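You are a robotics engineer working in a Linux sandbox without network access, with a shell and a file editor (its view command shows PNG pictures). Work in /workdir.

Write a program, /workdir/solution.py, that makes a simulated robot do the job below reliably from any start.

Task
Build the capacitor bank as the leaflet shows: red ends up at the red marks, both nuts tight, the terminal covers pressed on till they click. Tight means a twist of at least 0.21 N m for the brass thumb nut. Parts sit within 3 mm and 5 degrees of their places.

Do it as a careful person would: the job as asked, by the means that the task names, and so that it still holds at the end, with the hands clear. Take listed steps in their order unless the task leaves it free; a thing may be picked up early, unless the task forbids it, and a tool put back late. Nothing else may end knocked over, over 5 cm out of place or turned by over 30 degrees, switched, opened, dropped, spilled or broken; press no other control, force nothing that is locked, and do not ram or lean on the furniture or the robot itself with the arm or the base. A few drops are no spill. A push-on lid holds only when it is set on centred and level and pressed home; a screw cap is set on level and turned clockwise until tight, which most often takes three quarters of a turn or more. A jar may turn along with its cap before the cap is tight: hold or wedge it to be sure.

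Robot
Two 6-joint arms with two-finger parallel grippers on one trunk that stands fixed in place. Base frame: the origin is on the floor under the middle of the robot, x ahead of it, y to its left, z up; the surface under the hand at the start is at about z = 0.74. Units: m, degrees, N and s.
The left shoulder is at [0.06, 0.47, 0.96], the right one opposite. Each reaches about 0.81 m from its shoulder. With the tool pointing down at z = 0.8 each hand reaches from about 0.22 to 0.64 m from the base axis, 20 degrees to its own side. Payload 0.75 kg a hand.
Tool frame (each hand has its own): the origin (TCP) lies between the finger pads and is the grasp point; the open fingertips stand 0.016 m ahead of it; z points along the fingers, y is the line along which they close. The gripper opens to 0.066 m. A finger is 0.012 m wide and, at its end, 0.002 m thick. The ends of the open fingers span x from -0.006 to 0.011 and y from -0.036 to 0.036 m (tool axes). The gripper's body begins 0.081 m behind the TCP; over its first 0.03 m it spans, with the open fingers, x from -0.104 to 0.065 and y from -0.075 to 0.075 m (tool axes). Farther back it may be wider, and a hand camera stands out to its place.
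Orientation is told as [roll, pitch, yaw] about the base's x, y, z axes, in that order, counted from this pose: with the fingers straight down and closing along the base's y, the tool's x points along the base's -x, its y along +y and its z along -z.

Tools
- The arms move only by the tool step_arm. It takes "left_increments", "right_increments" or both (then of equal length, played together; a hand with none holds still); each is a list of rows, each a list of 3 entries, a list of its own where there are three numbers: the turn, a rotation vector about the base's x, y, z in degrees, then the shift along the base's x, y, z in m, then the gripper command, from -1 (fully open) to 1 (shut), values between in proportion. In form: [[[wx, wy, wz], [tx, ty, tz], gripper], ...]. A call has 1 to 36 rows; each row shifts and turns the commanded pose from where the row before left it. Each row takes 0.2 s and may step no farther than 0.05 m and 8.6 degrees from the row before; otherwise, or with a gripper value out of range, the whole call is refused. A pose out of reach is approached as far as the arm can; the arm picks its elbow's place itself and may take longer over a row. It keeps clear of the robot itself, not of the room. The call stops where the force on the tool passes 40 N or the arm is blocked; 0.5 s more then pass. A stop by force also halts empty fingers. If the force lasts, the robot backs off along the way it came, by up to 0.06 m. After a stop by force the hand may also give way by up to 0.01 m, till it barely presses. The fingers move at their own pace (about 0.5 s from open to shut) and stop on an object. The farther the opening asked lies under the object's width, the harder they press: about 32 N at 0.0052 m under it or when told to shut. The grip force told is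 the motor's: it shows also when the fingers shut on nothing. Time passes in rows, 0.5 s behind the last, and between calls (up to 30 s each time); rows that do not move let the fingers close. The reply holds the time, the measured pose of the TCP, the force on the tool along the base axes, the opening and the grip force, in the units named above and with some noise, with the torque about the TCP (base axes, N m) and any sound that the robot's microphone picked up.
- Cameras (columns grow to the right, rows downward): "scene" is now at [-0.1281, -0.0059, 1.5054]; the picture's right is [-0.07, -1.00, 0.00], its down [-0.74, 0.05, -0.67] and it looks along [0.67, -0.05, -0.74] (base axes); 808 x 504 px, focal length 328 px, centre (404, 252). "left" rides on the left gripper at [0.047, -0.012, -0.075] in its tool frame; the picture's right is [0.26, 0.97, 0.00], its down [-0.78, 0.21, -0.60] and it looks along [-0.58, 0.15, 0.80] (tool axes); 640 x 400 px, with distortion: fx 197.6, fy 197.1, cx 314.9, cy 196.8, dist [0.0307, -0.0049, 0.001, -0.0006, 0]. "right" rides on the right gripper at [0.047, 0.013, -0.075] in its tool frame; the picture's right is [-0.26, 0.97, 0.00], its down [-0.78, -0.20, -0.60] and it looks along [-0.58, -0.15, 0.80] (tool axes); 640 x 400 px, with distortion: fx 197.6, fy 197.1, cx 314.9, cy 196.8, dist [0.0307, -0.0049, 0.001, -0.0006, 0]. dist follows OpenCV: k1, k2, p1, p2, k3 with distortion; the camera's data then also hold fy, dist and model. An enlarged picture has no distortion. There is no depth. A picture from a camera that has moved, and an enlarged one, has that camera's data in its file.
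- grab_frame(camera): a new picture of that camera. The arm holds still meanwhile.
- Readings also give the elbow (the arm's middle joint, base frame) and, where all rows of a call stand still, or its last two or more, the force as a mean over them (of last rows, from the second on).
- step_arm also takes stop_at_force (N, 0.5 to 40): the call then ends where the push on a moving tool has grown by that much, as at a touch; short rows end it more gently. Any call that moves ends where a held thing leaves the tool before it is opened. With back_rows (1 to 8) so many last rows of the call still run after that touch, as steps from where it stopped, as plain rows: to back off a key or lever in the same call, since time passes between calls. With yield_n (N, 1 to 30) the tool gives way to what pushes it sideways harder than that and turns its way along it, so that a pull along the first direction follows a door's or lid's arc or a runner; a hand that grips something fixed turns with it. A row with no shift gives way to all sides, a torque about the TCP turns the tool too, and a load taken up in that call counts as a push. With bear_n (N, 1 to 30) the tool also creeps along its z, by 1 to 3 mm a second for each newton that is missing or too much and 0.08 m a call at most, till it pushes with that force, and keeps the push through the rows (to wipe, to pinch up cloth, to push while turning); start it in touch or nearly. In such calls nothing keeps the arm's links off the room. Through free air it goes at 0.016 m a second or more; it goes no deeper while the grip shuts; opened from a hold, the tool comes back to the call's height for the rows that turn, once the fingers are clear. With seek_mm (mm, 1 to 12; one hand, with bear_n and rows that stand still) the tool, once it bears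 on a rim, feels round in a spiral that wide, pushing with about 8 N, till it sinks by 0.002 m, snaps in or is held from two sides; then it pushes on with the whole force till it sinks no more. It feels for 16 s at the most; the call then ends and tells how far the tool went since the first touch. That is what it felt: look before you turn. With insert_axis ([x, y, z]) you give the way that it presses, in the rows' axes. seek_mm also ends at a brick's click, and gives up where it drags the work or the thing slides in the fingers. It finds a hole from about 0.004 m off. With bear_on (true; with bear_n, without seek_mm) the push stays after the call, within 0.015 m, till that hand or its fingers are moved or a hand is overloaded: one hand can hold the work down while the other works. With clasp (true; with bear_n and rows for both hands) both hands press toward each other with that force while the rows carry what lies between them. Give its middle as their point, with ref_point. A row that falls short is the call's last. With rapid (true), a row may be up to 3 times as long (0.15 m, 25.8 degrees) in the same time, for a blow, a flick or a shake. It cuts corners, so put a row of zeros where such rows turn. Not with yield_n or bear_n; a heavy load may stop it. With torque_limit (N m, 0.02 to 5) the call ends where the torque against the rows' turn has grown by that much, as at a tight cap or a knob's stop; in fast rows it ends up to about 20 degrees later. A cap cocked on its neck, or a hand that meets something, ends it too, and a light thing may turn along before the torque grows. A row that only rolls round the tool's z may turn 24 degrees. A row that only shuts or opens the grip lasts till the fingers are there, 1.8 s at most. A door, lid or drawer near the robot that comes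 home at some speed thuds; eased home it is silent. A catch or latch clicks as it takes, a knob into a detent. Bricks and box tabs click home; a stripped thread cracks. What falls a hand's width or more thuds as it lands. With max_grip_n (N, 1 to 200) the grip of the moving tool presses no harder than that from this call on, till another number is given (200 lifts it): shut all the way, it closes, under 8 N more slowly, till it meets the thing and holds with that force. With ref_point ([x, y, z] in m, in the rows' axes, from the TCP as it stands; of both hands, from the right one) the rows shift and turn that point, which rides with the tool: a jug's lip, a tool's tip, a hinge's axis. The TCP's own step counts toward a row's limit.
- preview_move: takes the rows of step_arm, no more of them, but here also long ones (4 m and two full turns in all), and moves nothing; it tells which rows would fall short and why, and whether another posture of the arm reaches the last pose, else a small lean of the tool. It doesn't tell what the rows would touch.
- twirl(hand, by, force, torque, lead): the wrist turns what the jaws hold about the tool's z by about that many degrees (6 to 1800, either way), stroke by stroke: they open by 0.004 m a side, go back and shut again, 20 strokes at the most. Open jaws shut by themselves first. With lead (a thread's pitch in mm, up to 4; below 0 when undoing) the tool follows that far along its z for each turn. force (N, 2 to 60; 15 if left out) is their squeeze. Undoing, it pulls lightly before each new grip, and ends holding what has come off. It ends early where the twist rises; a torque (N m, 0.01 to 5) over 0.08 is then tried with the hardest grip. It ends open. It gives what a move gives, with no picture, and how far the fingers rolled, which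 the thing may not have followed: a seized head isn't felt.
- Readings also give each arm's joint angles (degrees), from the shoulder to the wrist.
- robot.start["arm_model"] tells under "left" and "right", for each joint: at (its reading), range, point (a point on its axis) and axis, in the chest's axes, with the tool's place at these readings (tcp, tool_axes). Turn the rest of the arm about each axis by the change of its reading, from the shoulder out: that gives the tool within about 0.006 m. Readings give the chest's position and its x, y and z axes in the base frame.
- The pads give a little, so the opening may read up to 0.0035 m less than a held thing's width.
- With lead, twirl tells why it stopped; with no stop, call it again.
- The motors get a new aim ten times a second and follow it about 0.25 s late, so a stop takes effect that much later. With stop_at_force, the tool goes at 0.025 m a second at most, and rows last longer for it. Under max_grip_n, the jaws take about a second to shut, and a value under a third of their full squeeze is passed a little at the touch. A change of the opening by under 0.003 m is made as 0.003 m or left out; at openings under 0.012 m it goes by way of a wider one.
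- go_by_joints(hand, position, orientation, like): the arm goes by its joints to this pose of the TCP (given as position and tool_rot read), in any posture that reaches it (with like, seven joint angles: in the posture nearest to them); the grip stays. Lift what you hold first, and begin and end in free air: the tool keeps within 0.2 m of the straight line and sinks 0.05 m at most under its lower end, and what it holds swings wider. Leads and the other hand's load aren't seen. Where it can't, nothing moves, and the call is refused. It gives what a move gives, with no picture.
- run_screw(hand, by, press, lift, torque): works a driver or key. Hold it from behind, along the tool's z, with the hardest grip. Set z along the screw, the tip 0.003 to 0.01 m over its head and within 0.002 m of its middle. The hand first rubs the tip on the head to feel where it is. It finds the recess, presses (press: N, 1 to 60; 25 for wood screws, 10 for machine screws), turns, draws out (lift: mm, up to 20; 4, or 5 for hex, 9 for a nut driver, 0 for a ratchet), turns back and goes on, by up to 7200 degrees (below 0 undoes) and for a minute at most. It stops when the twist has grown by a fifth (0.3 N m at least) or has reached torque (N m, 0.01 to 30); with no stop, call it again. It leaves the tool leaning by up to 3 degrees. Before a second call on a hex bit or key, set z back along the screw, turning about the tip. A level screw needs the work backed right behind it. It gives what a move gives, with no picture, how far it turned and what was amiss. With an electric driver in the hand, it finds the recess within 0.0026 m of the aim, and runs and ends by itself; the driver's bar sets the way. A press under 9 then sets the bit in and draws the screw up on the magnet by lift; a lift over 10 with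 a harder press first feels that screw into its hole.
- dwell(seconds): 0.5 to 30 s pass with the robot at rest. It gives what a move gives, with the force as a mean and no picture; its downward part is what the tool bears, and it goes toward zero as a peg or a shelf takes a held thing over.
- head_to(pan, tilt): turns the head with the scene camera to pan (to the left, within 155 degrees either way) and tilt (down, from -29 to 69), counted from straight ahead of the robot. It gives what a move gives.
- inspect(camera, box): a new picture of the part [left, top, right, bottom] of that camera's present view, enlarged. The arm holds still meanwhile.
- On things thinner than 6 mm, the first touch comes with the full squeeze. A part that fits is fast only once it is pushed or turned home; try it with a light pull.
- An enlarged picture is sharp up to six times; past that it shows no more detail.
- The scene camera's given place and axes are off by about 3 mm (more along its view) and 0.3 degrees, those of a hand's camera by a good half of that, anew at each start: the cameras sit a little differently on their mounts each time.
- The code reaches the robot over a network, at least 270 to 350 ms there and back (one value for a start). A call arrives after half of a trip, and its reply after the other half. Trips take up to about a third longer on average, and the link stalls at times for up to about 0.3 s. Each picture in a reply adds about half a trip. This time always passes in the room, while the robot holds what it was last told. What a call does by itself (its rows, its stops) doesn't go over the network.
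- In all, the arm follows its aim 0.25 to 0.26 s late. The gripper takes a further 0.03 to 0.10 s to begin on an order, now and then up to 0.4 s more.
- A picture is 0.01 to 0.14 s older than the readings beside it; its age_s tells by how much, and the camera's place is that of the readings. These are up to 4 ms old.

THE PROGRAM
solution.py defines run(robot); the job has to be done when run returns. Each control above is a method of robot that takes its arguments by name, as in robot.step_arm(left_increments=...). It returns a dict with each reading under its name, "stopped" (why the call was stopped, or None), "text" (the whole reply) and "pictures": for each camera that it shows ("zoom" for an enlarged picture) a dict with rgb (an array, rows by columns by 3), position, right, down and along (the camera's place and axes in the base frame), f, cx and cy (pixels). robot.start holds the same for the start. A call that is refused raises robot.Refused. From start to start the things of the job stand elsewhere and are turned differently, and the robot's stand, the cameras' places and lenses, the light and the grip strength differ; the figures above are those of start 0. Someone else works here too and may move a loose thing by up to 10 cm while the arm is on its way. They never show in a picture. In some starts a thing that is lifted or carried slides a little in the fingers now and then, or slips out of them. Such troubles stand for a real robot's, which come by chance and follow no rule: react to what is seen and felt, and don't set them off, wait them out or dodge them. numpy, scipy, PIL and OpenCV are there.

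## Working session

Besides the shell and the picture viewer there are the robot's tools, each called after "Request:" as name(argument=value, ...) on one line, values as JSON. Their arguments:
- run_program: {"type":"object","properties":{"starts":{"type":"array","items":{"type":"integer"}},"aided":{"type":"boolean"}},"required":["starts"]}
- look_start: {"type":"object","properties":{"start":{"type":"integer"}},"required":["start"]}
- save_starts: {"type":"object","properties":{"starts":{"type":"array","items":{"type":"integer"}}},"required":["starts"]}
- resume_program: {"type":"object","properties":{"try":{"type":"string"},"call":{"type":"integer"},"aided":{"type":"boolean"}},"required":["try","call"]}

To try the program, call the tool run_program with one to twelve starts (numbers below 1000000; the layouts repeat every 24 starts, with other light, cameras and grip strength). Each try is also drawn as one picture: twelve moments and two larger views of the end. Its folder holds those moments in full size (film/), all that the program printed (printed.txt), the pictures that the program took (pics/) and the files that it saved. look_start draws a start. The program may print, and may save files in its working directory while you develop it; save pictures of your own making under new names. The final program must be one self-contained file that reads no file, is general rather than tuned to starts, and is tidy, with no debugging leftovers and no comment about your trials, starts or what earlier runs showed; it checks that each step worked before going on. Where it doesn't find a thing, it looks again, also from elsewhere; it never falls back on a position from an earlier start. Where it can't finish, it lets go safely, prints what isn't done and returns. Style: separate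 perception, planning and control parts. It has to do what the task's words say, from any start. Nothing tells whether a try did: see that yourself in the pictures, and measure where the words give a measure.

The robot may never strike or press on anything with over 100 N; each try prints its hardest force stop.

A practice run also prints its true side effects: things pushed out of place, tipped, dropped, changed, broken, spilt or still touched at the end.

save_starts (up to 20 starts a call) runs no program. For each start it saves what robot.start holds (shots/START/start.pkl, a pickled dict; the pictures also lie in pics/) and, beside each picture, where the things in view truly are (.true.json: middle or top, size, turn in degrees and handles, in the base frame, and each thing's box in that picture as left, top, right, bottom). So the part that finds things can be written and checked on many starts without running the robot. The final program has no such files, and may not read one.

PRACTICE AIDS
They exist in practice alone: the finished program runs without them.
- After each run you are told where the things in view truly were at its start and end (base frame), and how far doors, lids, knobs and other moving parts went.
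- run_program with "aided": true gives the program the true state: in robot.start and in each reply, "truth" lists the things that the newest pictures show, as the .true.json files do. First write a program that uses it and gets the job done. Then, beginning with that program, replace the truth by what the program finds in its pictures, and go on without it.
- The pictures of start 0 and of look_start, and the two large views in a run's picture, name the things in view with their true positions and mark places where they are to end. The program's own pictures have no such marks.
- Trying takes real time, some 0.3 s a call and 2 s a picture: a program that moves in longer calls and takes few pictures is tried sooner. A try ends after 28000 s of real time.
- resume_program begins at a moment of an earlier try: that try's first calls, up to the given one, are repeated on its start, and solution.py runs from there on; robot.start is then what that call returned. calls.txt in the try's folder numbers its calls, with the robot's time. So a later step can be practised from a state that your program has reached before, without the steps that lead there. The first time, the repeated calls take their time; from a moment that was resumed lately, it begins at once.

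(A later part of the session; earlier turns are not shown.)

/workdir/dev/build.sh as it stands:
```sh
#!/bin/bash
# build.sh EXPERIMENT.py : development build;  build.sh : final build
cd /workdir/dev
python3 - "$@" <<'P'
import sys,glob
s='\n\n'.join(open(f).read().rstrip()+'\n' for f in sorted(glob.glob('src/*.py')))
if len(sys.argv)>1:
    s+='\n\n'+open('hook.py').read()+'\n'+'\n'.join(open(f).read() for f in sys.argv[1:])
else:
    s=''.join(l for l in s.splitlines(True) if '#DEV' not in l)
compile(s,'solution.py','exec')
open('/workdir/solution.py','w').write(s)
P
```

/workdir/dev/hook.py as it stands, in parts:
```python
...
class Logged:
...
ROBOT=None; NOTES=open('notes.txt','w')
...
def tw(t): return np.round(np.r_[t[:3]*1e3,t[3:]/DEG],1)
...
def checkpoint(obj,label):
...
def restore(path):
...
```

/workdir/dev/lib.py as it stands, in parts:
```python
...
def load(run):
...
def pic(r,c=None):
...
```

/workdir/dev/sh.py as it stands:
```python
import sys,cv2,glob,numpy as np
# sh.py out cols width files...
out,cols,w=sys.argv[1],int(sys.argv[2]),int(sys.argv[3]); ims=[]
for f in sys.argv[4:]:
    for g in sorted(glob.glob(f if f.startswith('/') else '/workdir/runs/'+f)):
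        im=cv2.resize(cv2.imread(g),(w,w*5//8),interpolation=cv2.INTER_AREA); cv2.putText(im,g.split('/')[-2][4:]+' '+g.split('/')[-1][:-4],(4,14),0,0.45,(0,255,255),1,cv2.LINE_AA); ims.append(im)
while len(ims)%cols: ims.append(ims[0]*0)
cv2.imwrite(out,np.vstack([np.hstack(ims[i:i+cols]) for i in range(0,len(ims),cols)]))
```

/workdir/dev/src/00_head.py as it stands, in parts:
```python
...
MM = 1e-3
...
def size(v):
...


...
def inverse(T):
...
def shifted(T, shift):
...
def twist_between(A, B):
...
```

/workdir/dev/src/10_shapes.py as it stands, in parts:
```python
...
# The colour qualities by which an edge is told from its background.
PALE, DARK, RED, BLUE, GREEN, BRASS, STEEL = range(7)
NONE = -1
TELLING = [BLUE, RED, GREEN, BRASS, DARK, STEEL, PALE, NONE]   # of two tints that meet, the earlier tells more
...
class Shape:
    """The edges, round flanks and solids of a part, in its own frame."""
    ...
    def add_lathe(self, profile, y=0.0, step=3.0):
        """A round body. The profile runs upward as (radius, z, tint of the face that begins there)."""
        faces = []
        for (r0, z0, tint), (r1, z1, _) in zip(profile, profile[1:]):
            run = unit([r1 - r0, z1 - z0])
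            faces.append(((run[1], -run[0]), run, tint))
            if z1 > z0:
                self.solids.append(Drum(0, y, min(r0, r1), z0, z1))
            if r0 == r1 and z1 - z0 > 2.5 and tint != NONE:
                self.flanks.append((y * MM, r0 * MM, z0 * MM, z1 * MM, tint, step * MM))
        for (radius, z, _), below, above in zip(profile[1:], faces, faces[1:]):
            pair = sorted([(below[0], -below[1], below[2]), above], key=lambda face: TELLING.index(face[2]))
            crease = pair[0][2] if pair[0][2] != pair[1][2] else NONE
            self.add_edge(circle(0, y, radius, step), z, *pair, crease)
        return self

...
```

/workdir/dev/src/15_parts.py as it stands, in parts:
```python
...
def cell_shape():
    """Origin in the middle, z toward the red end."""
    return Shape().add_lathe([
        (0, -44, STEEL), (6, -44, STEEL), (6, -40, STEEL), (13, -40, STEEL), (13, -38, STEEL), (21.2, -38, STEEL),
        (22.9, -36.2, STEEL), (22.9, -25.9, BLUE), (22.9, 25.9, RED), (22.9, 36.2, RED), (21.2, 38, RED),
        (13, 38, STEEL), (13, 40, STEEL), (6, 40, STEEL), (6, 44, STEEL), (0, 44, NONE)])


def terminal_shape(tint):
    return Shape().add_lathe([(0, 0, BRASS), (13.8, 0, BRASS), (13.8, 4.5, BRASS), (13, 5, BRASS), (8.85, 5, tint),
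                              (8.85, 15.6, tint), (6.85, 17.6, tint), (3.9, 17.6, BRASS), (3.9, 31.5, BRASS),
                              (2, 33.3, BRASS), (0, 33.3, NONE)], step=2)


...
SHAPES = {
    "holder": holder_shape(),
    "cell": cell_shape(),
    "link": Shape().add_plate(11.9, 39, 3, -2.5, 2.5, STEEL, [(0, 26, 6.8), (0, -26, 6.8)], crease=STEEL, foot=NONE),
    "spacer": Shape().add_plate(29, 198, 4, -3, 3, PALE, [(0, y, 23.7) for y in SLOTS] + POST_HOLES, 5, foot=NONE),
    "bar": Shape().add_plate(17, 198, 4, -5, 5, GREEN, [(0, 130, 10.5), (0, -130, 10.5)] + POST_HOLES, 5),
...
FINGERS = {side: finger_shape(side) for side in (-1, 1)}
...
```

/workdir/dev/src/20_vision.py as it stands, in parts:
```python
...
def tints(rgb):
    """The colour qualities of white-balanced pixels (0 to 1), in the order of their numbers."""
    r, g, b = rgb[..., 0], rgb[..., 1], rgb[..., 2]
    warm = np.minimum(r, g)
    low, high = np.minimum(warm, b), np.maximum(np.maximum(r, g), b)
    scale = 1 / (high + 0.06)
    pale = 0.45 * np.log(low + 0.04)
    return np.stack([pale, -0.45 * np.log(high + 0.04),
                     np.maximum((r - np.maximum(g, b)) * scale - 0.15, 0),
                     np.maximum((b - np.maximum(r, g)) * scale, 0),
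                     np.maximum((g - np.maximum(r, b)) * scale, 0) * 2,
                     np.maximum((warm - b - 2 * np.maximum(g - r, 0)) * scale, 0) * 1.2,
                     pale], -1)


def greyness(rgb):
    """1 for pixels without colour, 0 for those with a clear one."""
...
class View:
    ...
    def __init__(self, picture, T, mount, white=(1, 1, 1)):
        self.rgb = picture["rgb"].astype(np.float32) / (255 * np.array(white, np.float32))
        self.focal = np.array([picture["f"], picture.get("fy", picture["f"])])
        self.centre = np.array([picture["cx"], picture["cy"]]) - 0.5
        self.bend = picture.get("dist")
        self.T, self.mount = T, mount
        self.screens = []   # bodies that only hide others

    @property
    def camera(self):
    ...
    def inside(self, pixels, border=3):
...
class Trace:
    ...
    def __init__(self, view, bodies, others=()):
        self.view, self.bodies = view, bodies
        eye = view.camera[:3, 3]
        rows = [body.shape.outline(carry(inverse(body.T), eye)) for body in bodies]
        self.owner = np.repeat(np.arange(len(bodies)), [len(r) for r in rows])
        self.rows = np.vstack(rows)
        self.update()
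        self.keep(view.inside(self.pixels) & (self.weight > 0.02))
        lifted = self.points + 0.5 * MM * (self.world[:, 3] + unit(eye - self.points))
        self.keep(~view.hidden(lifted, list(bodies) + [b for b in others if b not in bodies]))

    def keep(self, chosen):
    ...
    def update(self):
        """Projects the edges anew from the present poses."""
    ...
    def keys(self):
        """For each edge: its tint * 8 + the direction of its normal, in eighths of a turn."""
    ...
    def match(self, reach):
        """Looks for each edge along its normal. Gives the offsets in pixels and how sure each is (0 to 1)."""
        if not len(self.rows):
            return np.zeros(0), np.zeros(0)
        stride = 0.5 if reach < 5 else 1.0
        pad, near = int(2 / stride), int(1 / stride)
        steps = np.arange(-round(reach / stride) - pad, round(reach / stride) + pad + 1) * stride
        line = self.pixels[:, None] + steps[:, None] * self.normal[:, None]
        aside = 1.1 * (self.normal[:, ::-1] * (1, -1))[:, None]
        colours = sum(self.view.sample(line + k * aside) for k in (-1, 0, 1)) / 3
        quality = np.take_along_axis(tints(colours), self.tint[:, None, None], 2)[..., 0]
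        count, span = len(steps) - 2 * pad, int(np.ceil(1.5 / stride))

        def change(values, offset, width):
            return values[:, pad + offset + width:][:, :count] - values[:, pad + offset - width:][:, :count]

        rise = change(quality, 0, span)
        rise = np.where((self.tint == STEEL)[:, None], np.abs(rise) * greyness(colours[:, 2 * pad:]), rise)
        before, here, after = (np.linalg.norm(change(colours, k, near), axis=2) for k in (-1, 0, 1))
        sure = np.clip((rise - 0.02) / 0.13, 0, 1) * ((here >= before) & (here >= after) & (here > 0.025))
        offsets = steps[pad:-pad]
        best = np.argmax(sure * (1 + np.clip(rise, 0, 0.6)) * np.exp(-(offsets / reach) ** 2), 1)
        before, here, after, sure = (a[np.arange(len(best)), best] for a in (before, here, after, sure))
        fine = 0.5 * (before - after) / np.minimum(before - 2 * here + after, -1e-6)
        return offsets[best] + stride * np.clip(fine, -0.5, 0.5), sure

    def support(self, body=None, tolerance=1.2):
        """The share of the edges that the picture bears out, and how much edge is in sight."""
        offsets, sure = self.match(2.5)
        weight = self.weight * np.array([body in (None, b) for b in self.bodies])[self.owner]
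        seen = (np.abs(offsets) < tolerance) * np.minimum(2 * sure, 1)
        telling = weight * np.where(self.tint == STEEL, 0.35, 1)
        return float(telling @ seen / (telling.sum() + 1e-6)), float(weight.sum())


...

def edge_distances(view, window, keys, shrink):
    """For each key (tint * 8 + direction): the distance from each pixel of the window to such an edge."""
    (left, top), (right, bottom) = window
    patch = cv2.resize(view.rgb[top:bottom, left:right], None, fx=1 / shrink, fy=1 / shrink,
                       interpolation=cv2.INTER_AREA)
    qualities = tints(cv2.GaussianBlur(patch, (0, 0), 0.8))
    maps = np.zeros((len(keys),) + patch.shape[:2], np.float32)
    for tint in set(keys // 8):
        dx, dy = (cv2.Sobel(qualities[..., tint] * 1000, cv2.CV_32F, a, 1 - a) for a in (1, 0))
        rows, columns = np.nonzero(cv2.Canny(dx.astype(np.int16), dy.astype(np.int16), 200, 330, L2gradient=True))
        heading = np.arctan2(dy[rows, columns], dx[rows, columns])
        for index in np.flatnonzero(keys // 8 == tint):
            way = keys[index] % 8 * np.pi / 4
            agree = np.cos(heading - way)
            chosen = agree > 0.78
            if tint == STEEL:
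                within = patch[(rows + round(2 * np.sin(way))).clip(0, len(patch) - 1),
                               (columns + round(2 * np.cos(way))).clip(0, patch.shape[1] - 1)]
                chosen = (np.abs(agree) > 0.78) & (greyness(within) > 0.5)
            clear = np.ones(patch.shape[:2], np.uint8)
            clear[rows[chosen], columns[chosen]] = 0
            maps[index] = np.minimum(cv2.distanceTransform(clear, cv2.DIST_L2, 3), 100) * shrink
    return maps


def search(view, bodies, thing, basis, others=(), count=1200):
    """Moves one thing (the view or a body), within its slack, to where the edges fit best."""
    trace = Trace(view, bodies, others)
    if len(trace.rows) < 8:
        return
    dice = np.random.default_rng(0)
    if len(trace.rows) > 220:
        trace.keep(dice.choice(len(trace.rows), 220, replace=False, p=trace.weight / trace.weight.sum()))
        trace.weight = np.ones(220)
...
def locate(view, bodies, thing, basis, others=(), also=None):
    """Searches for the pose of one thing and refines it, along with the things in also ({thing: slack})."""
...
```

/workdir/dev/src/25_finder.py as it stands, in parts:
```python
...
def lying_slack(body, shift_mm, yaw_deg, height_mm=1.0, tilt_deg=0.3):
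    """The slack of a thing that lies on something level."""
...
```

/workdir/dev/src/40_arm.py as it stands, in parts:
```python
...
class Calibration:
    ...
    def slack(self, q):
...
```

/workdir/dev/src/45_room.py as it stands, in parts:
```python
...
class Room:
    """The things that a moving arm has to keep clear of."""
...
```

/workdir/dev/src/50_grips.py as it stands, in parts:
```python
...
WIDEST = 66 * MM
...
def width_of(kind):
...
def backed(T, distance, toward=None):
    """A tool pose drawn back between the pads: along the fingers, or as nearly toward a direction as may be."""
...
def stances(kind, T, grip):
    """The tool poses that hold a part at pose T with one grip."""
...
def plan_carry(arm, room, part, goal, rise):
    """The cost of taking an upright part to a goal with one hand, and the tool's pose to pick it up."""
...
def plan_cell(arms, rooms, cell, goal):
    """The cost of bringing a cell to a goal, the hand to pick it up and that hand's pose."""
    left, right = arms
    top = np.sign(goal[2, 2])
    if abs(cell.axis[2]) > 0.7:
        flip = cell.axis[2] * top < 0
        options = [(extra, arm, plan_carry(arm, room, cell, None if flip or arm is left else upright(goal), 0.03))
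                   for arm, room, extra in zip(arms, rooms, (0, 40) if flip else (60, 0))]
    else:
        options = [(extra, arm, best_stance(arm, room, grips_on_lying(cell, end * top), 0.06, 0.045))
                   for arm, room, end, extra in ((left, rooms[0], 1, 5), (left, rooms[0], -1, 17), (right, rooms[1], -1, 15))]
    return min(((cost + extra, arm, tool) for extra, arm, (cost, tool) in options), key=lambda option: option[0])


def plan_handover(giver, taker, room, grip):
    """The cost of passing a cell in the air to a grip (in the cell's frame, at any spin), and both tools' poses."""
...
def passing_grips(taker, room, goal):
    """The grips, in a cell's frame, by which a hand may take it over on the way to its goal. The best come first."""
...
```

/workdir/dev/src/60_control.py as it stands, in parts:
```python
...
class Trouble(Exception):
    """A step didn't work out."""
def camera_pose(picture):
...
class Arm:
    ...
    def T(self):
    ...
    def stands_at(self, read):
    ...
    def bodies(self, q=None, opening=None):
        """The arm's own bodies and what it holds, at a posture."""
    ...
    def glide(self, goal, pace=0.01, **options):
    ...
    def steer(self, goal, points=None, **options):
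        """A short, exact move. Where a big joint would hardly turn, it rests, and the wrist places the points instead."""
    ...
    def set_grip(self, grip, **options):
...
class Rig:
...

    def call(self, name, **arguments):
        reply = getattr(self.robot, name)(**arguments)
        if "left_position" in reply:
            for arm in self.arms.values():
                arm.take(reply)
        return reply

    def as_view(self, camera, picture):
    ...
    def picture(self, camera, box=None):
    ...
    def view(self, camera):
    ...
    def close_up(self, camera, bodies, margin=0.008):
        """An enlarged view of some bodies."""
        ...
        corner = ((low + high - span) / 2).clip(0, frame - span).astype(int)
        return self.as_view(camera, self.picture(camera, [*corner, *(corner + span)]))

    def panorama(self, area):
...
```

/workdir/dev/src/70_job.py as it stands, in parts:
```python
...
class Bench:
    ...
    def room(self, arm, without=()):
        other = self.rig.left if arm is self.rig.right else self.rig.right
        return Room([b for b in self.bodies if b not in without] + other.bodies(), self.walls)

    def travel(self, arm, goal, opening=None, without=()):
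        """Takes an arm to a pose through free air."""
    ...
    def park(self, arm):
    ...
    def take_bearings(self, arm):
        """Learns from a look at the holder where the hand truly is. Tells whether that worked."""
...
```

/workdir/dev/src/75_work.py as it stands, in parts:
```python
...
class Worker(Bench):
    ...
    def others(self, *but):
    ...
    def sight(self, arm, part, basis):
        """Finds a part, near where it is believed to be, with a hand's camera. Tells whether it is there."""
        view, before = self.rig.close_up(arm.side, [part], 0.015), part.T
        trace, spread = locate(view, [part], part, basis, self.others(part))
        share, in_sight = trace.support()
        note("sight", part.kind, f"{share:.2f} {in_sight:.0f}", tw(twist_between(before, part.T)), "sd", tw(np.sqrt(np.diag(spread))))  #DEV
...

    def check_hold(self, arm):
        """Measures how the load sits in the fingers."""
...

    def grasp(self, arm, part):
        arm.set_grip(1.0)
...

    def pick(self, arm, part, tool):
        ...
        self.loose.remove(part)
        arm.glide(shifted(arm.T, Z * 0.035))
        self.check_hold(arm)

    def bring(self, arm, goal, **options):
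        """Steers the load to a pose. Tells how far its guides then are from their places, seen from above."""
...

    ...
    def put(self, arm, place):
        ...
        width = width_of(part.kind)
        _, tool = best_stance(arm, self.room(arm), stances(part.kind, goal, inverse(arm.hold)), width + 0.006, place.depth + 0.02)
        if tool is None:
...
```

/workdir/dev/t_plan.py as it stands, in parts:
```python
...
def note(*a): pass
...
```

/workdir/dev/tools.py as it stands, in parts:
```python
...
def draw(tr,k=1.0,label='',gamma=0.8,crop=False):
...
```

```bash
cd /workdir/dev; python3 - <<'P'
p='src/50_grips.py'; s=open(p).read()
s=s.replace("(0, 40) if flip else (60, 0))]","(0, 40) if flip else (60, 8))]")
open(p,'w').write(s)
p='src/75_work.py'; s=open(p).read()
a=s.index('    def grasp'); b=s.index('    def bring')
s=s[:a]+'''    def grasp(self, arm, part, grip, toward, doubt):
        """Closes in on a part from a direction and grips it. doubt(mm) gives the part's slack."""
        for gaps, off in (((0.018,), 4), ((0.007, 0.002, 0), 1.5)):
            if not self.sight(arm, part, doubt(off)):
                raise Trouble(f"the {part.kind} isn't where it was")
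            for gap in gaps:
                arm.steer(backed(part.T @ grip, gap, toward))
                note("  down", gap, tw(twist_between(backed(part.T @ grip, gap, toward), arm.T)))  #DEV
        for _ in range(3):
            miss = arm.T[:3, 3] - (part.T @ grip)[:3, 3]
            if size(miss[:2]) < 1.2 * MM and abs(miss[2]) < (1.5 if part.kind == "cell" else 0.7) * MM:
                break
            arm.steer(part.T @ grip)
            note("  again", tw(twist_between(part.T @ grip, arm.T)))  #DEV
        hold = inverse(arm.T) @ part.T
        arm.set_grip(1.0)
        note("grasp", part.kind, arm.opening * 1e3, arm.force, tw(twist_between(part.T @ grip, arm.T)))  #DEV
        if abs(arm.opening - width_of(part.kind)) > 5 * MM:
            raise Trouble(f"the fingers missed the {part.kind}")
        arm.load, arm.hold = part, shifted(hold, -Y * (hold[1, 3] - inverse(grip)[1, 3]))

    def pick(self, arm, part, tool):
        """Comes down on a part, grips it and lifts it."""
        self.travel(arm, backed(tool, 0.055 if part.kind == "cell" else 0.045, Z), min(width_of(part.kind) + 0.014, WIDEST))
        self.take_bearings(arm)
        self.grasp(arm, part, inverse(part.T) @ tool, Z, lambda off: lying_slack(part, off, off, 0.15, 0.2))
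        self.loose.remove(part)
        arm.glide(shifted(arm.T, Z * 0.035))
        self.check_hold(arm)

    def pass_on(self, giver, goal):
        """Passes a cell to the other hand, on its way to a goal."""
        taker, cell = self.rig.partner(giver), giver.load
        room = Room(self.bodies, self.walls)
        plans = (plan_handover(giver, taker, room, grip)[1] for grip in passing_grips(taker, room, goal))
        give, take = next(filter(None, plans), (None, None))
        if give is None:
            raise Trouble("no way to pass the cell on")
        grip = inverse(give @ giver.hold) @ take
        self.travel(taker, backed(take, 0.07), WIDEST)
        self.travel(giver, give)
        self.check_hold(giver)
        taker.glide(backed(cell.T @ grip, 0.045))
        giver.load = None
        self.loose.append(cell)
        self.grasp(taker, cell, grip, None, lambda off: slack(off, np.array([0.6, 0.6, 0]) * off, cell.T[:3, :3]))
        self.loose.remove(cell)
        giver.set_grip(-1.0)
        note("passed", tw(twist_between(take, taker.T)), tw(twist_between(give, giver.T)), giver.force, taker.force)  #DEV
        giver.glide(backed(giver.T, 0.06))
        self.check_hold(taker)
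        return taker

    def fetch_cell(self, goal):
        """Gets a cell into the right hand, gripped at the end that is to be on top."""
        arms = self.rig.left, self.rig.right
        (cost, arm, tool), cell = min(((plan_cell(arms, [self.room(arm, [cell]) for arm in arms], cell, goal), cell)
                                       for cell in self.loose if cell.kind == "cell"), key=lambda option: option[0][0])
        note("fetch", cost, arm.side, cell.p)  #DEV
        if tool is None:
            raise Trouble("no cell can be gripped")
        self.pick(arm, cell, tool)
        while arm is self.rig.left or arm.hold[2, 2] * goal[2, 2] > -0.7:
            arm = self.pass_on(arm, goal)
        self.park(self.rig.left)

'''+s[b:]
s=s.replace('''        arm.glide(shifted(arm.T, Z * 0.035))
        self.take_bearings(arm)
        self.sight(arm, part, slack(1.5, 1.5))''','''        arm.glide(backed(arm.T, 0.048 if part.kind == "cell" else 0.035, Z))
        self.take_bearings(arm)
        self.sight(arm, part, slack(1.5, 1.5))''')
s=s.replace("stances(part.kind, goal, inverse(arm.hold))","stances(part.kind, goal, inverse(arm.hold))")
open(p,'w').write(s)
p='src/60_control.py'; s=open(p).read()
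s=s.replace('''    def call(self, name''','''    def partner(self, arm):
        return self.left if arm is self.right else self.right

    def call(self, name''')
open(p,'w').write(s)
p='src/70_job.py'; s=open(p).read()
s=s.replace('''        other = self.rig.left if arm is self.rig.right else self.rig.right
        return Room([b for b in self.bodies if b not in without] + other.bodies(), self.walls)''','''        return Room([b for b in self.bodies if b not in without] + self.rig.partner(arm).bodies(), self.walls)''')
open(p,'w').write(s)
P
cat > exp9.py <<'P'
def job(robot):
    B=restore(STATE); rig=B.rig; arm=rig.right
    for place in B.places[FIRST:LAST]:
        checkpoint(B,place.name)
        goal=B.holder.T@place.T
        if place.kind=='cell': B.fetch_cell(goal)
        else:
            (cost,tool),part=min(((plan_carry(arm,B.room(arm,[p]),p,goal,place.depth+0.02),p) for p in B.loose if p.kind==place.kind),key=lambda o:o[0][0])
            B.pick(arm,part,tool)
        checkpoint(B,place.name+' put')
        B.put(arm,place)
    checkpoint(B,'end')
P
echo "STATE='/workdir/runs/014_start1/state_151.pkl'; FIRST,LAST=3,5" > cfg.py; ./build.sh cfg.py exp9.py; tail -3 ../runs/014_start1/calls.txt
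```

```text
149 285.1 s step_arm
150 285.5 s grab_frame
151 286.2 s inspect
```

Request:
resume_program(try="014_start1", call=151)

```text
start 1: the program crashed; ended at 287 s after 0 calls; force stops 0; side effects: none; picture: runs/015_start1/film.png
truly, at the start (base frame, m): capacitor cell middle [0.312, 0.274, 0.763], turned 149.0 degrees; capacitor cell middle [0.471, 0.228, 0.792], turned 74.0 degrees; capacitor cell middle [0.384, 0.044, 0.763], turned 109.0 degrees; capacitor cell middle [0.395, 0.152, 0.792], turned 102.0 degrees; capacitor cell middle [0.678, 0.145, 0.763], turned -29.0 degrees; capacitor cell middle [0.547, 0.228, 0.792], turned 130.0 degrees; link bar middle [0.329, -0.117, 0.756], turned 5.0 degrees; link bar middle [0.333, -0.168, 0.756], turned 2.0 degrees; link bar middle [0.337, -0.22, 0.756], turned 4.0 degrees; link bar middle [0.341, -0.272, 0.756], turned 6.0 degrees; link bar middle [0.344, -0.324, 0.756], turned 3.0 degrees; cell spacer middle [0.565, -0.13, 0.759], turned -93.0 degrees; clamp bar middle [0.642, -0.134, 0.761], turned -93.0 degrees; red terminal middle [0.665, -0.42, 0.756], turned -38.0 degrees; white terminal middle [0.575, -0.433, 0.756], turned 63.0 degrees; red terminal cover middle [0.505, -0.394, 0.751], turned 80.0 degrees
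truly, at the end (base frame, m): capacitor cell middle [0.312, 0.274, 0.763], turned 149.0 degrees; capacitor cell middle [0.471, 0.228, 0.792], turned 74.0 degrees; capacitor cell middle [0.384, 0.044, 0.763], turned 109.0 degrees; capacitor cell middle [0.395, 0.152, 0.792], turned 102.0 degrees; capacitor cell middle [0.678, 0.145, 0.763], turned -29.0 degrees; capacitor cell middle [0.547, 0.228, 0.792], turned 130.0 degrees; link bar middle [0.471, -0.026, 0.756], turned 90.0 degrees; link bar middle [0.472, -0.233, 0.756], turned 90.0 degrees; link bar middle [0.471, -0.13, 0.756], turned 90.0 degrees; link bar middle [0.34, -0.272, 0.756], turned 7.0 degrees; link bar middle [0.344, -0.324, 0.756], turned 4.0 degrees; cell spacer middle [0.565, -0.13, 0.759], turned -93.0 degrees; clamp bar middle [0.642, -0.134, 0.761], turned -93.0 degrees; red terminal middle [0.665, -0.42, 0.756], turned -38.0 degrees; white terminal middle [0.575, -0.433, 0.756], turned 63.0 degrees; red terminal cover middle [0.505, -0.394, 0.751], turned 80.0 degrees
Traceback (most recent call last):
KeyError: 'run'
```

```bash
cd /workdir/dev; cat >> hook.py <<'P'

def run(robot):
    global ROBOT; ROBOT=robot=Logged(robot)
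    try: job(robot)
    except Exception: note(traceback.format_exc())
P
tail -12 hook.py; ./build.sh cfg.py exp9.py
```

```text
    note('=====',label,f't={ROBOT.t:.0f} real={time.time()-ROBOT.t0:.0f}')
def restore(path):
    d=_ids(ROBOT)
    class U(pickle.Unpickler):
        def persistent_load(s,k): return d[tuple(k)]
    ROBOT.n,obj=U(open(path,'rb')).load()
    return obj

def run(robot):
    global ROBOT; ROBOT=robot=Logged(robot)
    try: job(robot)
    except Exception: note(traceback.format_exc())
```

Request:
resume_program(try="014_start1", call=151)

```text
start 1: the program ran to its end; ended at 293 s after 3 calls; force stops 0; side effects: none; picture: runs/016_start1/film.png
truly, at the start (base frame, m): capacitor cell middle [0.312, 0.274, 0.763], turned 149.0 degrees; capacitor cell middle [0.471, 0.228, 0.792], turned 74.0 degrees; capacitor cell middle [0.384, 0.044, 0.763], turned 109.0 degrees; capacitor cell middle [0.395, 0.152, 0.792], turned 102.0 degrees; capacitor cell middle [0.678, 0.145, 0.763], turned -29.0 degrees; capacitor cell middle [0.547, 0.228, 0.792], turned 130.0 degrees; link bar middle [0.329, -0.117, 0.756], turned 5.0 degrees; link bar middle [0.333, -0.168, 0.756], turned 2.0 degrees; link bar middle [0.337, -0.22, 0.756], turned 4.0 degrees; link bar middle [0.341, -0.272, 0.756], turned 6.0 degrees; link bar middle [0.344, -0.324, 0.756], turned 3.0 degrees; cell spacer middle [0.565, -0.13, 0.759], turned -93.0 degrees; clamp bar middle [0.642, -0.134, 0.761], turned -93.0 degrees; red terminal middle [0.665, -0.42, 0.756], turned -38.0 degrees; white terminal middle [0.575, -0.433, 0.756], turned 63.0 degrees; red terminal cover middle [0.505, -0.394, 0.751], turned 80.0 degrees
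truly, at the end (base frame, m): capacitor cell middle [0.312, 0.274, 0.763], turned 149.0 degrees; capacitor cell middle [0.471, 0.228, 0.792], turned 74.0 degrees; capacitor cell middle [0.384, 0.044, 0.763], turned 109.0 degrees; capacitor cell middle [0.395, 0.152, 0.792], turned 102.0 degrees; capacitor cell middle [0.678, 0.145, 0.763], turned -29.0 degrees; capacitor cell middle [0.547, 0.228, 0.792], turned 130.0 degrees; link bar middle [0.471, -0.026, 0.756], turned 90.0 degrees; link bar middle [0.472, -0.233, 0.756], turned 90.0 degrees; link bar middle [0.471, -0.13, 0.756], turned 90.0 degrees; link bar middle [0.34, -0.272, 0.756], turned 7.0 degrees; link bar middle [0.344, -0.324, 0.756], turned 4.0 degrees; cell spacer middle [0.565, -0.13, 0.759], turned -93.0 degrees; clamp bar middle [0.642, -0.134, 0.761], turned -93.0 degrees; red terminal middle [0.665, -0.42, 0.756], turned -38.0 degrees; white terminal middle [0.575, -0.433, 0.756], turned 63.0 degrees; red terminal cover middle [0.505, -0.394, 0.751], turned 80.0 degrees
```

```bash
cd /workdir/dev; ./nt 016_start1; python3 sh.py /tmp/a.jpg 2 640 '016_start1/o0*'
```

```text
[151] ===== cell 1 t=0 real=0
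[151] fetch 0.0007470549999122877 left [0.47 0.23 0.79]
[152] travel left 1 [-1.5 -1.1 -0.3 0.1 0.4 0] q [-29.33 29.84 82.08 -3.38 69.71 6.35]
[153] bearings left 0.00 0 [0 0 0 0 0 0]
[154] sight cell 0.18 207 [-0.4 0.1 -0.2 -0.3 0 1]
[154] Traceback (most recent call last):
 File "solution.py", line 1719, in run
 try: job(robot)
 ~~~^^^^^^^
 File "solution.py", line 1729, in job
 if place.kind=='cell': B.fetch_cell(goal)
 ~~~~~~~~~~~~^^^^^^
 File "solution.py", line 1604, in fetch_cell
 self.pick(arm, cell, tool)
 ~~~~~~~~~^^^^^^^^^^^^^^^^^
 File "solution.py", line 1568, in pick
 self.grasp(arm, part, inverse(part.T) @ tool, Z, lambda off: lying_slack(part, off, off, 0.15, 0.2))
 ~~~~~~~~~~^^^^^^^^^^^^^^^^^^^^^^^^^^^^^^^^^^^^^^^^^^^^^^^^^^^^^^^^^^^^^^^^^^^^^^^^^^^^^^^^^^^^^^^^^^
 File "solution.py", line 1547, in grasp
 raise Trouble(f"the {part.kind} isn't where it was")
<run_path>.Trouble: the cell isn't where it was
```

View /tmp/a.jpg

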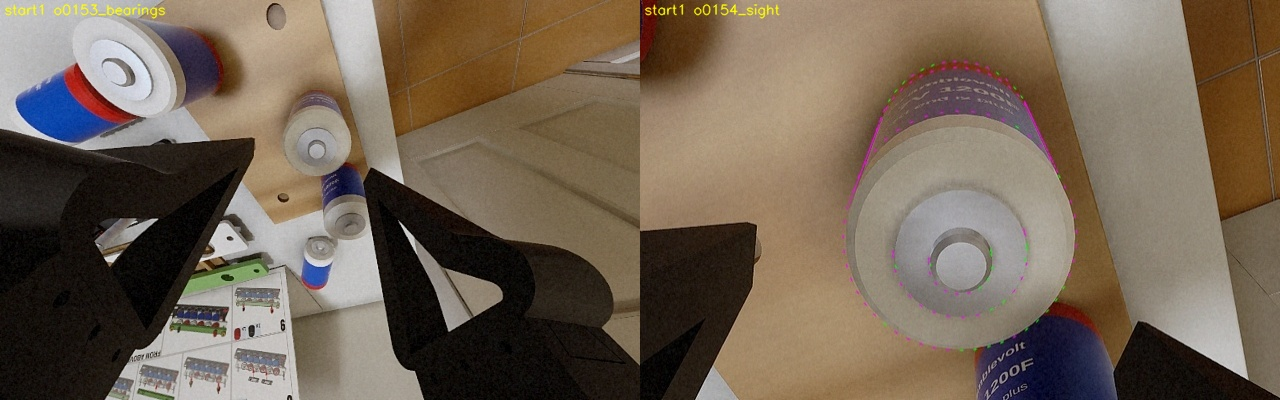

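```bash
cd /workdir/dev; python3 - <<'P'
s=open('hook.py').read()
s=s.replace("def restore(path):",'''def case(name,view,*args):
    back={id(v):k for k,v in _ids(ROBOT).items()}
    class P(pickle.Pickler):
        def persistent_id(s,o): return back.get(id(o))
    rgb=view.rgb; view.rgb=cv2.imencode('.jpg',np.clip(rgb*200,0,255).round().astype(np.uint8),[1,98,cv2.IMWRITE_JPEG_SAMPLING_FACTOR,cv2.IMWRITE_JPEG_SAMPLING_FACTOR_444])[1]
    with open(f'c{ROBOT.n:04d}_{name}.pkl','wb') as f: P(f).dump((view,)+args)
    view.rgb=rgb
def restore(path):''')
open('hook.py','w').write(s)
s=open('lib.py').read()
s+='''
def _ids():
    d={('shape',k):v for k,v in SHAPES.items()}; d.update({('f',k):v for k,v in FINGERS.items()})
    d.update({('g',k):v for k,v in globals().items() if isinstance(v,(type,Shape)) and k[0].isupper()}); d['robot',0]=None
    return d
def unpick(path):
    d=_ids()
    class U(pickle.Unpickler):
        def persistent_load(s,k): return d.get(tuple(k))
    return U(open(path if path.startswith('/') else '/workdir/runs/'+path,'rb')).load()
def load_case(path):
    c=unpick(path); c[0].rgb=cv2.imdecode(c[0].rgb,1).astype(np.float32)/200
    return c
def note(*a): pass
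def overlay(*a): pass
def case(*a): pass
'''
open('lib.py','w').write(s)
p='src/75_work.py'; s=open(p).read()
s=s.replace('''        trace, spread = locate(view, [part], part, basis, self.others(part))
''','''        case(part.kind.replace(" ", "_"), view, part, basis, self.others(part))  #DEV
        trace, spread = locate(view, [part], part, basis, self.others(part))
''')
open(p,'w').write(s)
P
cat > /tmp/t.py <<'P'
exec(open('/workdir/dev/lib.py').read())
n,B=unpick('014_start1/state_151.pkl'); print(B.rig.white)
L=load('016_start1'); p=pic(L[-1][2]); im=p['rgb']
for name,(x,y) in dict(top=(320,180),ring=(290,220),stud=(320,265),bevel=(212,230),wood=(180,200),wood2=(440,150),blue=(270,105),blue2=(255,130),red=(310,68),flankwhite=(320,122),blue_other=(420,350)).items(): print(name,im[y-1:y+2,x-1:x+2].reshape(-1,3).mean(0))
cv2.imwrite('/tmp/a.png',cv2.resize(im[40:370,180:480,::-1],None,fx=3,fy=3,interpolation=cv2.INTER_CUBIC))
P
python3 /tmp/t.py
```

```text
{'scene': array([1.  , 0.94, 0.84], dtype=float32), 'left': array([1.  , 0.93, 0.85], dtype=float32), 'right': array([1.  , 0.93, 0.86], dtype=float32)}
top [126.22 110.44  89.33]
ring [139.67 129.78 121.22]
stud [142.89 131.44 120.78]
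bevel [103.89  89.89  69.89]
wood [129.    97.    67.56]
wood2 [86.22 57.   25.44]
blue [78.67 51.78 45.  ]
blue2 [85.   56.67 42.89]
red [83.78 34.   23.11]
flankwhite [125.44 101.11  74.  ]
blue_other [ 9.56  9.33 27.78]
```

View /tmp/a.png

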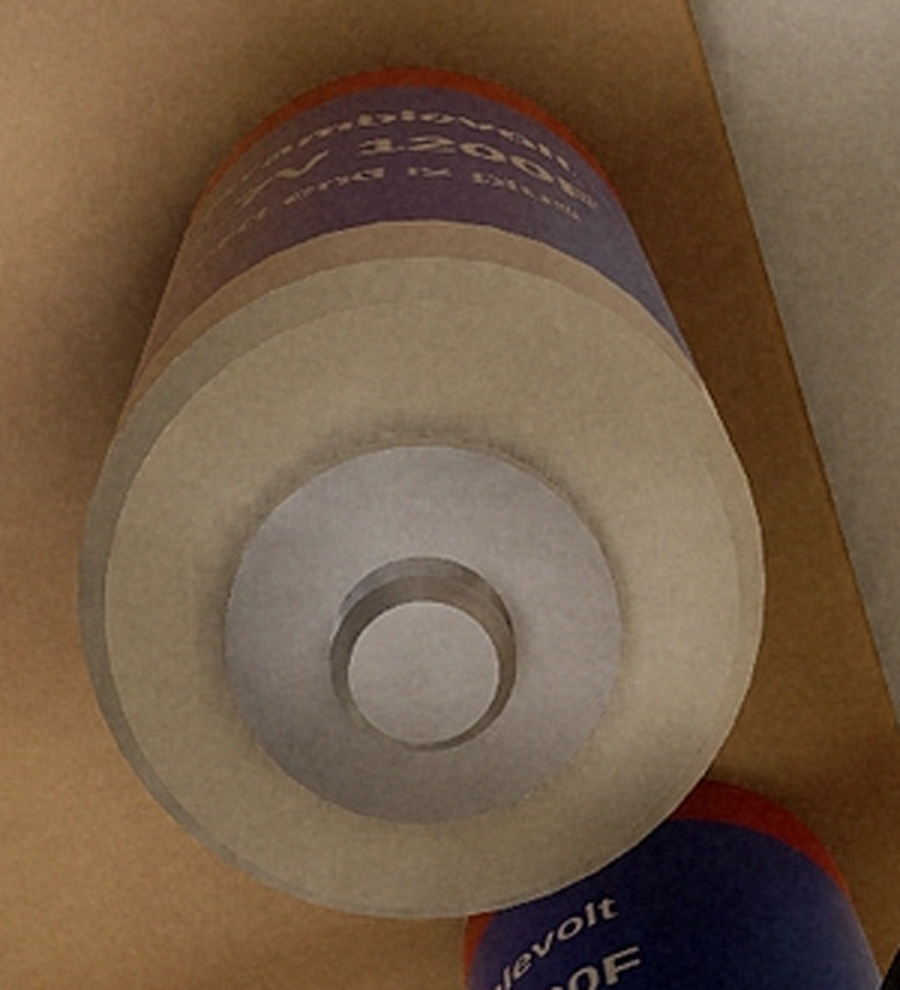

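```bash
cd /workdir/dev; python3 - <<'P'
p='src/20_vision.py'; s=open(p).read()
s=s.replace('''        self.screens = []   # bodies that only hide others
''','''        self.screens = []   # bodies that only hide others
        self.plain = 0.0    # how much a sharp edge counts if its colours are off, as they are in the hand's shade
''')
s=s.replace('''        aside = 1.1 * (self.normal[:, ::-1] * (1, -1))[:, None]
''','''        aside = (np.clip(1.5 * self.weight, 1.1, 2.2)[:, None] * self.normal[:, ::-1] * (1, -1))[:, None]
''')
s=s.replace('''        sure = np.clip((rise - 0.02) / 0.13, 0, 1) * ((here >= before) & (here >= after) & (here > 0.025))
''','''        contrast = here / (colours[:, pad:-pad].mean(2) + 0.15)
        sharp = self.view.plain * np.clip((contrast - 2.2 * np.median(contrast) - 0.01) / 0.06, 0, 1)
        sure = np.maximum(np.clip((rise - 0.02) / 0.13, 0, 1) * (here > 0.025), sharp) * (here >= before) * (here >= after)
''')
s=s.replace('''    def support(self, body=None, tolerance=1.2):
        """The share of the edges that the picture bears out, and how much edge is in sight."""
        offsets, sure = self.match(2.5)
''','''    def support(self, body=None):
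        """The share of the edges that the picture bears out, and how much edge is in sight."""
        offsets, sure = self.match(2.5)
        tolerance = np.clip(0.35 * MM * self.view.focal[0] / np.linalg.norm(self.points - self.view.camera[:3, 3], axis=1), 1.2, 2.2)
''')
a=s.index('def edge_distances'); b=s.index('def search')
s=s[:a]+'''def edges_in(image, low, high):
    """The rows, columns and uphill directions of the edges in an image with one channel or more."""
    dx, dy = (cv2.Sobel(image * 1000, cv2.CV_32F, a, 1 - a).reshape(*image.shape[:2], -1) for a in (1, 0))
    steepest = np.argmax(dx ** 2 + dy ** 2, 2)[..., None]
    dx, dy = (np.take_along_axis(d, steepest, 2)[..., 0] for d in (dx, dy))
    rows, columns = np.nonzero(cv2.Canny(dx.astype(np.int16), dy.astype(np.int16), low, high, L2gradient=True))
    return rows, columns, np.arctan2(dy[rows, columns], dx[rows, columns])


def edge_distances(view, window, keys, shrink):
    """For each key (tint * 8 + direction): the distance from each pixel of the window to such an edge."""
    (left, top), (right, bottom) = window
    patch = cv2.resize(view.rgb[top:bottom, left:right], None, fx=1 / shrink, fy=1 / shrink,
                       interpolation=cv2.INTER_AREA)
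    smooth = cv2.GaussianBlur(patch, (0, 0), 0.8)
    qualities = tints(smooth)
    maps = np.zeros((len(keys),) + patch.shape[:2], np.float32)

    def distances(rows, columns, chosen):
        clear = np.ones(patch.shape[:2], np.uint8)
        clear[rows[chosen], columns[chosen]] = 0
        return np.minimum(cv2.distanceTransform(clear, cv2.DIST_L2, 3), 100) * shrink

    for tint in set(keys // 8):
        rows, columns, heading = edges_in(qualities[..., tint], 200, 330)
        for index in np.flatnonzero(keys // 8 == tint):
            way = keys[index] % 8 * np.pi / 4
            agree = np.cos(heading - way)
            chosen = agree > 0.78
            if tint == STEEL:
                within = patch[(rows + round(2 * np.sin(way))).clip(0, len(patch) - 1),
                               (columns + round(2 * np.cos(way))).clip(0, patch.shape[1] - 1)]
                chosen = (np.abs(agree) > 0.78) & (greyness(within) > 0.5)
            maps[index] = distances(rows, columns, chosen)
    if view.plain:
        rows, columns, heading = edges_in(0.45 * np.log(smooth + 0.12), 90, 160)
        for way in range(4):
            any_edge = distances(rows, columns, np.abs(np.cos(heading - way * np.pi / 4)) > 0.85)
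            maps[keys % 4 == way] = np.minimum(maps[keys % 4 == way], 1.5 * any_edge + 1)
    return maps


'''+s[b:]
open(p,'w').write(s)
p='src/60_control.py'; s=open(p).read()
s=s.replace('''        return self.as_view(camera, self.picture(camera, [*corner, *(corner + span)]))
''','''        view = self.as_view(camera, self.picture(camera, [*corner, *(corner + span)]))
        view.plain = 0.6
        return view
''')
open(p,'w').write(s)
P
cat > /tmp/t.py <<'P'
exec(open('/workdir/dev/lib.py').read())
n,B=unpick('014_start1/state_151.pkl')
L=load('016_start1'); p=pic(L[-1][2]); arm=B.rig.left
arm.take(L[1][2]); arm.stands_at(camera_pose(p)@inverse(arm.calibration.given_mount))
v=B.rig.as_view('left',p); v.plain=0.6
cell=min(B.loose,key=lambda b:size(b.p-[.47,.23,.79])); T0=cell.T
for d in [(0,0),(4,0),(0,-6),(-7,5)]:
    cell.T=shifted(T0,np.r_[d,0]*MM); t0=time.time()
    tr,sp=locate(v,[cell],cell,lying_slack(cell,4,4,.15,.2),B.others(cell)); print(tr.support(),tw(twist_between(T0,cell.T)),time.time()-t0)
off,sure=tr.match(4)
r=np.linalg.norm(tr.rows[:,:2],axis=1)*1e3; z=tr.rows[:,2]*1e3
for k in sorted(set(zip(r.round(1),z.round(1)))):
    m=(np.abs(r-k[0])<.1)&(np.abs(z-k[1])<.1)
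    if m.sum()>3: print(k,m.sum(),off[m].round(1),sure[m].mean().round(2))
cv2.imwrite('/tmp/a.png',draw(tr,2.0))
P
python3 /tmp/t.py
```

```text
(0.7657758858225221, 205.20588483552217) [ 0.  -0.  -0.2 -0.2  0.4 -1.6] 0.0513918399810791
(0.5298587282473884, 205.84483851405685) [-0.3  0.1 -0.2 -0.2  0.1 -1. ] 0.048512935638427734
(0.5087849572785289, 205.79675620246937) [-0.3  0.1 -0.2 -0.2  0.1 -0.6] 0.04723167419433594
(0.7714861040200738, 203.36641466348587) [-0.1  0.  -0.1 -0.2  0.3  1.2] 0.047200679779052734
(np.float64(6.0), np.float64(-44.0)) 8 [ 4.  -4.2 -3.8 -4.2  2.3  1.   2.1  3.2] 0.57
(np.float64(13.0), np.float64(-40.0)) 15 [-1.2 -2.6 -0.8  3.   3.   3.   3.3  2.9  2.5  0.8  1.1  2.2  1.2  2.1  3.3] 0.31
(np.float64(13.0), np.float64(-38.0)) 4 [ 0.8  1.8 -0.  -0.6] 0.48
(np.float64(22.9), np.float64(-36.2)) 32 [3.  3.1 3.  3.4 3.2 3.2 3.4 3.1 3.4 3.2 1.5 2.9 2.9 2.6 2.6 0.5 2.9 1.8 0.7 0.8 0.9 1.2 1.5 1.9 2.1 2.3 2.3 2.4 2.7 2.9 3.  2.9] 0.79
(np.float64(22.9), np.float64(-25.9)) 16 [-1.3  1.1 -1.1 -1.  -0.9 -0.6 -0.5 -0.6 -0.5 -0.5 -0.3 -0.1 -0.2 -0.4 -0.5 -0. ] 0.6
(np.float64(22.9), np.float64(25.9)) 16 [ 0.5 -0.4  1.   0.8  0.8  0.4  0.6  0.5  0.6  0.8  0.7  0.8  0.5  0.8  1.1  0.6] 0.6
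(np.float64(22.9), np.float64(36.2)) 16 [ 0.7  0.5  0.6  0.4  0.8  0.6  0.7  0.9  1.   1.1  0.8  0.9  0.6  0.7 -1.2  3. ] 0.93
```

View /tmp/a.png

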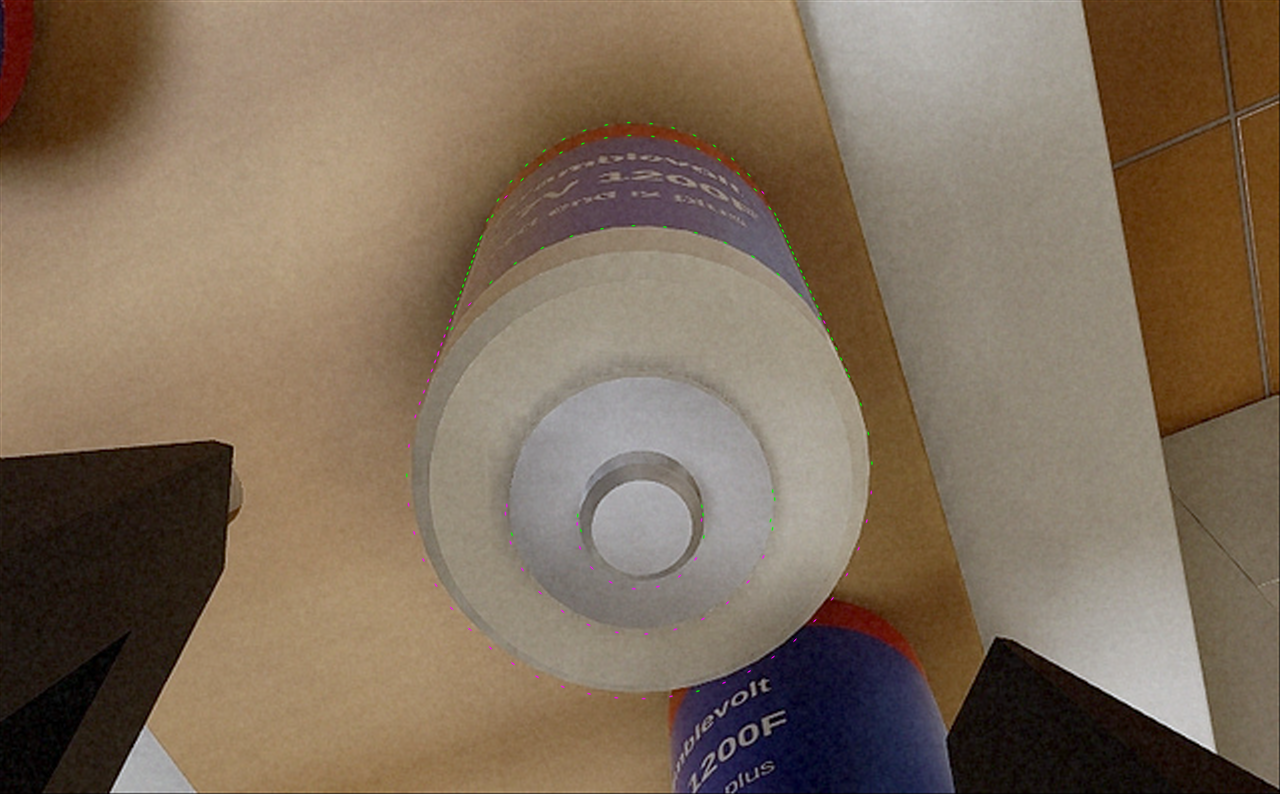

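```bash
cd /workdir/dev; python3 - <<'P'
p='src/10_shapes.py'; s=open(p).read()
s=s.replace('''PALE, DARK, RED, BLUE, GREEN, BRASS, STEEL = range(7)
''','''PALE, DARK, RED, BLUE, GREEN, BRASS, STEEL, PLAIN = range(8)   # a plain edge shows only from close by
''')
s=s.replace("crease = pair[0][2] if pair[0][2] != pair[1][2] else NONE","crease = pair[0][2] if pair[0][2] != pair[1][2] or pair[0][2] == NONE else PLAIN")
open(p,'w').write(s)
p='src/20_vision.py'; s=open(p).read()
s=s.replace("                     pale], -1)","                     pale, 0 * pale], -1)")
s=s.replace("self.keep(view.inside(self.pixels) & (self.weight > 0.02))","self.keep(view.inside(self.pixels) & (self.weight > 0.02) & ((self.tint != PLAIN) | (view.plain > 0)))")
s=s.replace("telling = weight * np.where(self.tint == STEEL, 0.35, 1)","telling = weight * np.where(self.tint >= STEEL, 0.35, 1)")
open(p,'w').write(s)
p='src/15_parts.py'; s=open(p).read()
a=s.index('''    return Shape().add_lathe([
        (0, -44'''); b=s.index('def terminal_shape')
s=s[:a]+'''    return Shape().add_lathe([
        (0, -44, STEEL), (5, -44, STEEL), (6, -43, STEEL), (6, -40, STEEL), (13, -40, STEEL), (13, -38, STEEL),
        (20.9, -38, STEEL), (22.7, -36, STEEL), (22.7, -26, BLUE), (22.7, 26, RED), (22.7, 36, RED), (20.9, 38, RED),
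        (13, 38, STEEL), (13, 40, STEEL), (6, 40, STEEL), (6, 43, STEEL), (5, 44, STEEL), (0, 44, NONE)])


'''+s[b:]
open(p,'w').write(s)
P
python3 /tmp/t.py | cut -c1-220; ./build.sh cfg.py exp9.py
```

```text
(0.7613009180504704, 380.60239365375367) [-0.2  0.1 -0.5 -0.3  0.3  1.5] 0.05548095703125
(0.7612250585271235, 380.60953991437935) [-0.2  0.1 -0.5 -0.3  0.3  1.7] 0.05605602264404297
(0.7593535197275615, 380.6058490498079) [-0.2  0.1 -0.5 -0.3  0.3  1.6] 0.052678823471069336
(0.7612985759307036, 380.6114374638029) [-0.2  0.1 -0.5 -0.3  0.3  1.7] 0.05596351623535156
(np.float64(5.0), np.float64(-44.0)) 16 [1.  0.7 0.8 1.1 1.2 1.6 1.8 2.  1.9 2.  2.  1.8 1.6 1.3 1.1 0.9] 0.6
(np.float64(6.0), np.float64(-43.0)) 16 [ 0.5  0.5  3.8  1.4  0.5  0.2  0.6  0.6  0.5 -4.2  0.6  0.4 -0.3  0.4  0.3  0.3] 0.61
(np.float64(6.0), np.float64(-40.0)) 10 [-1.2  1.5  0.5  0.4  0.2  0.1  0.3  0.2  0.3 -0.7] 0.67
(np.float64(13.0), np.float64(-40.0)) 27 [ 3.4 -3.4 -2.6  1.4  1.5  1.6  1.9  1.9  1.8  1.7  1.3  0.7  1.1  1.   1.   0.8 -4.2  1.2  0.7  0.6  1.3  1.3  1.   1.9  2.3  1.3  1.8] 0.42
(np.float64(13.0), np.float64(-38.0)) 16 [-0.3  1.   1.8  1.7  2.7  3.7  4.2 -4.2  4.2 -4.2  1.3 -3.8  2.   1.5  0.6 -0.4] 0.44
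(np.float64(20.9), np.float64(-38.0)) 44 [-2.  -2.  -2.  -1.9 -2.1 -2.3 -3.8  1.4 -3.8 -3.9  1.3  1.5  1.5  1.5  1.6  1.6  1.5  1.2  1.2  1.2 -4.2  1.2 -4.2 -4.2 -4.2 -4.2 -4.2 -3.8 -3.8 -3.8 -4.2 -4.2 -3.8  1.6  1.5 -3.
 -3.7 -3.2 -2.9 -0.5 -2.4] 0.32
(np.float64(22.7), np.float64(-36.0)) 48 [ 0.6  0.6  0.6  0.8  0.6  0.4  0.7  0.6  0.8  0.7  0.6  0.5  0.6  0.5  1.8  0.8  1.2  0.4  0.1 -2.2  0.4  0.4  0.2  0.   0.1  0.3  0.1  0.4  0.2  0.3 -4.2 -4.2 -4.  -1.6  0.4  0.
  0.7  0.5  0.6  0.5  0.5  0.7  0.6  0.6  0.5] 0.71
(np.float64(22.7), np.float64(-26.0)) 17 [-0.1  2.1 -0.3 -0.4 -0.3 -0.1 -0.2 -0.4 -0.4 -0.4 -0.4 -0.2 -0.2 -0.4 -0.4 -0.5 -0.2] 0.6
(np.float64(22.7), np.float64(26.0)) 17 [ 0.  -0.8  0.6  0.5  0.7  0.4  0.4  0.4  0.6  0.7  0.5  0.5  0.3  0.5  0.6 -0.2  0.3] 0.6
(np.float64(22.7), np.float64(36.0)) 17 [ 0.3 -0.   0.2  0.1  0.4  0.3  0.4  0.5  0.6  0.8  0.4  0.4  0.3  0.5  0.3  0.1  0.6] 0.94
```

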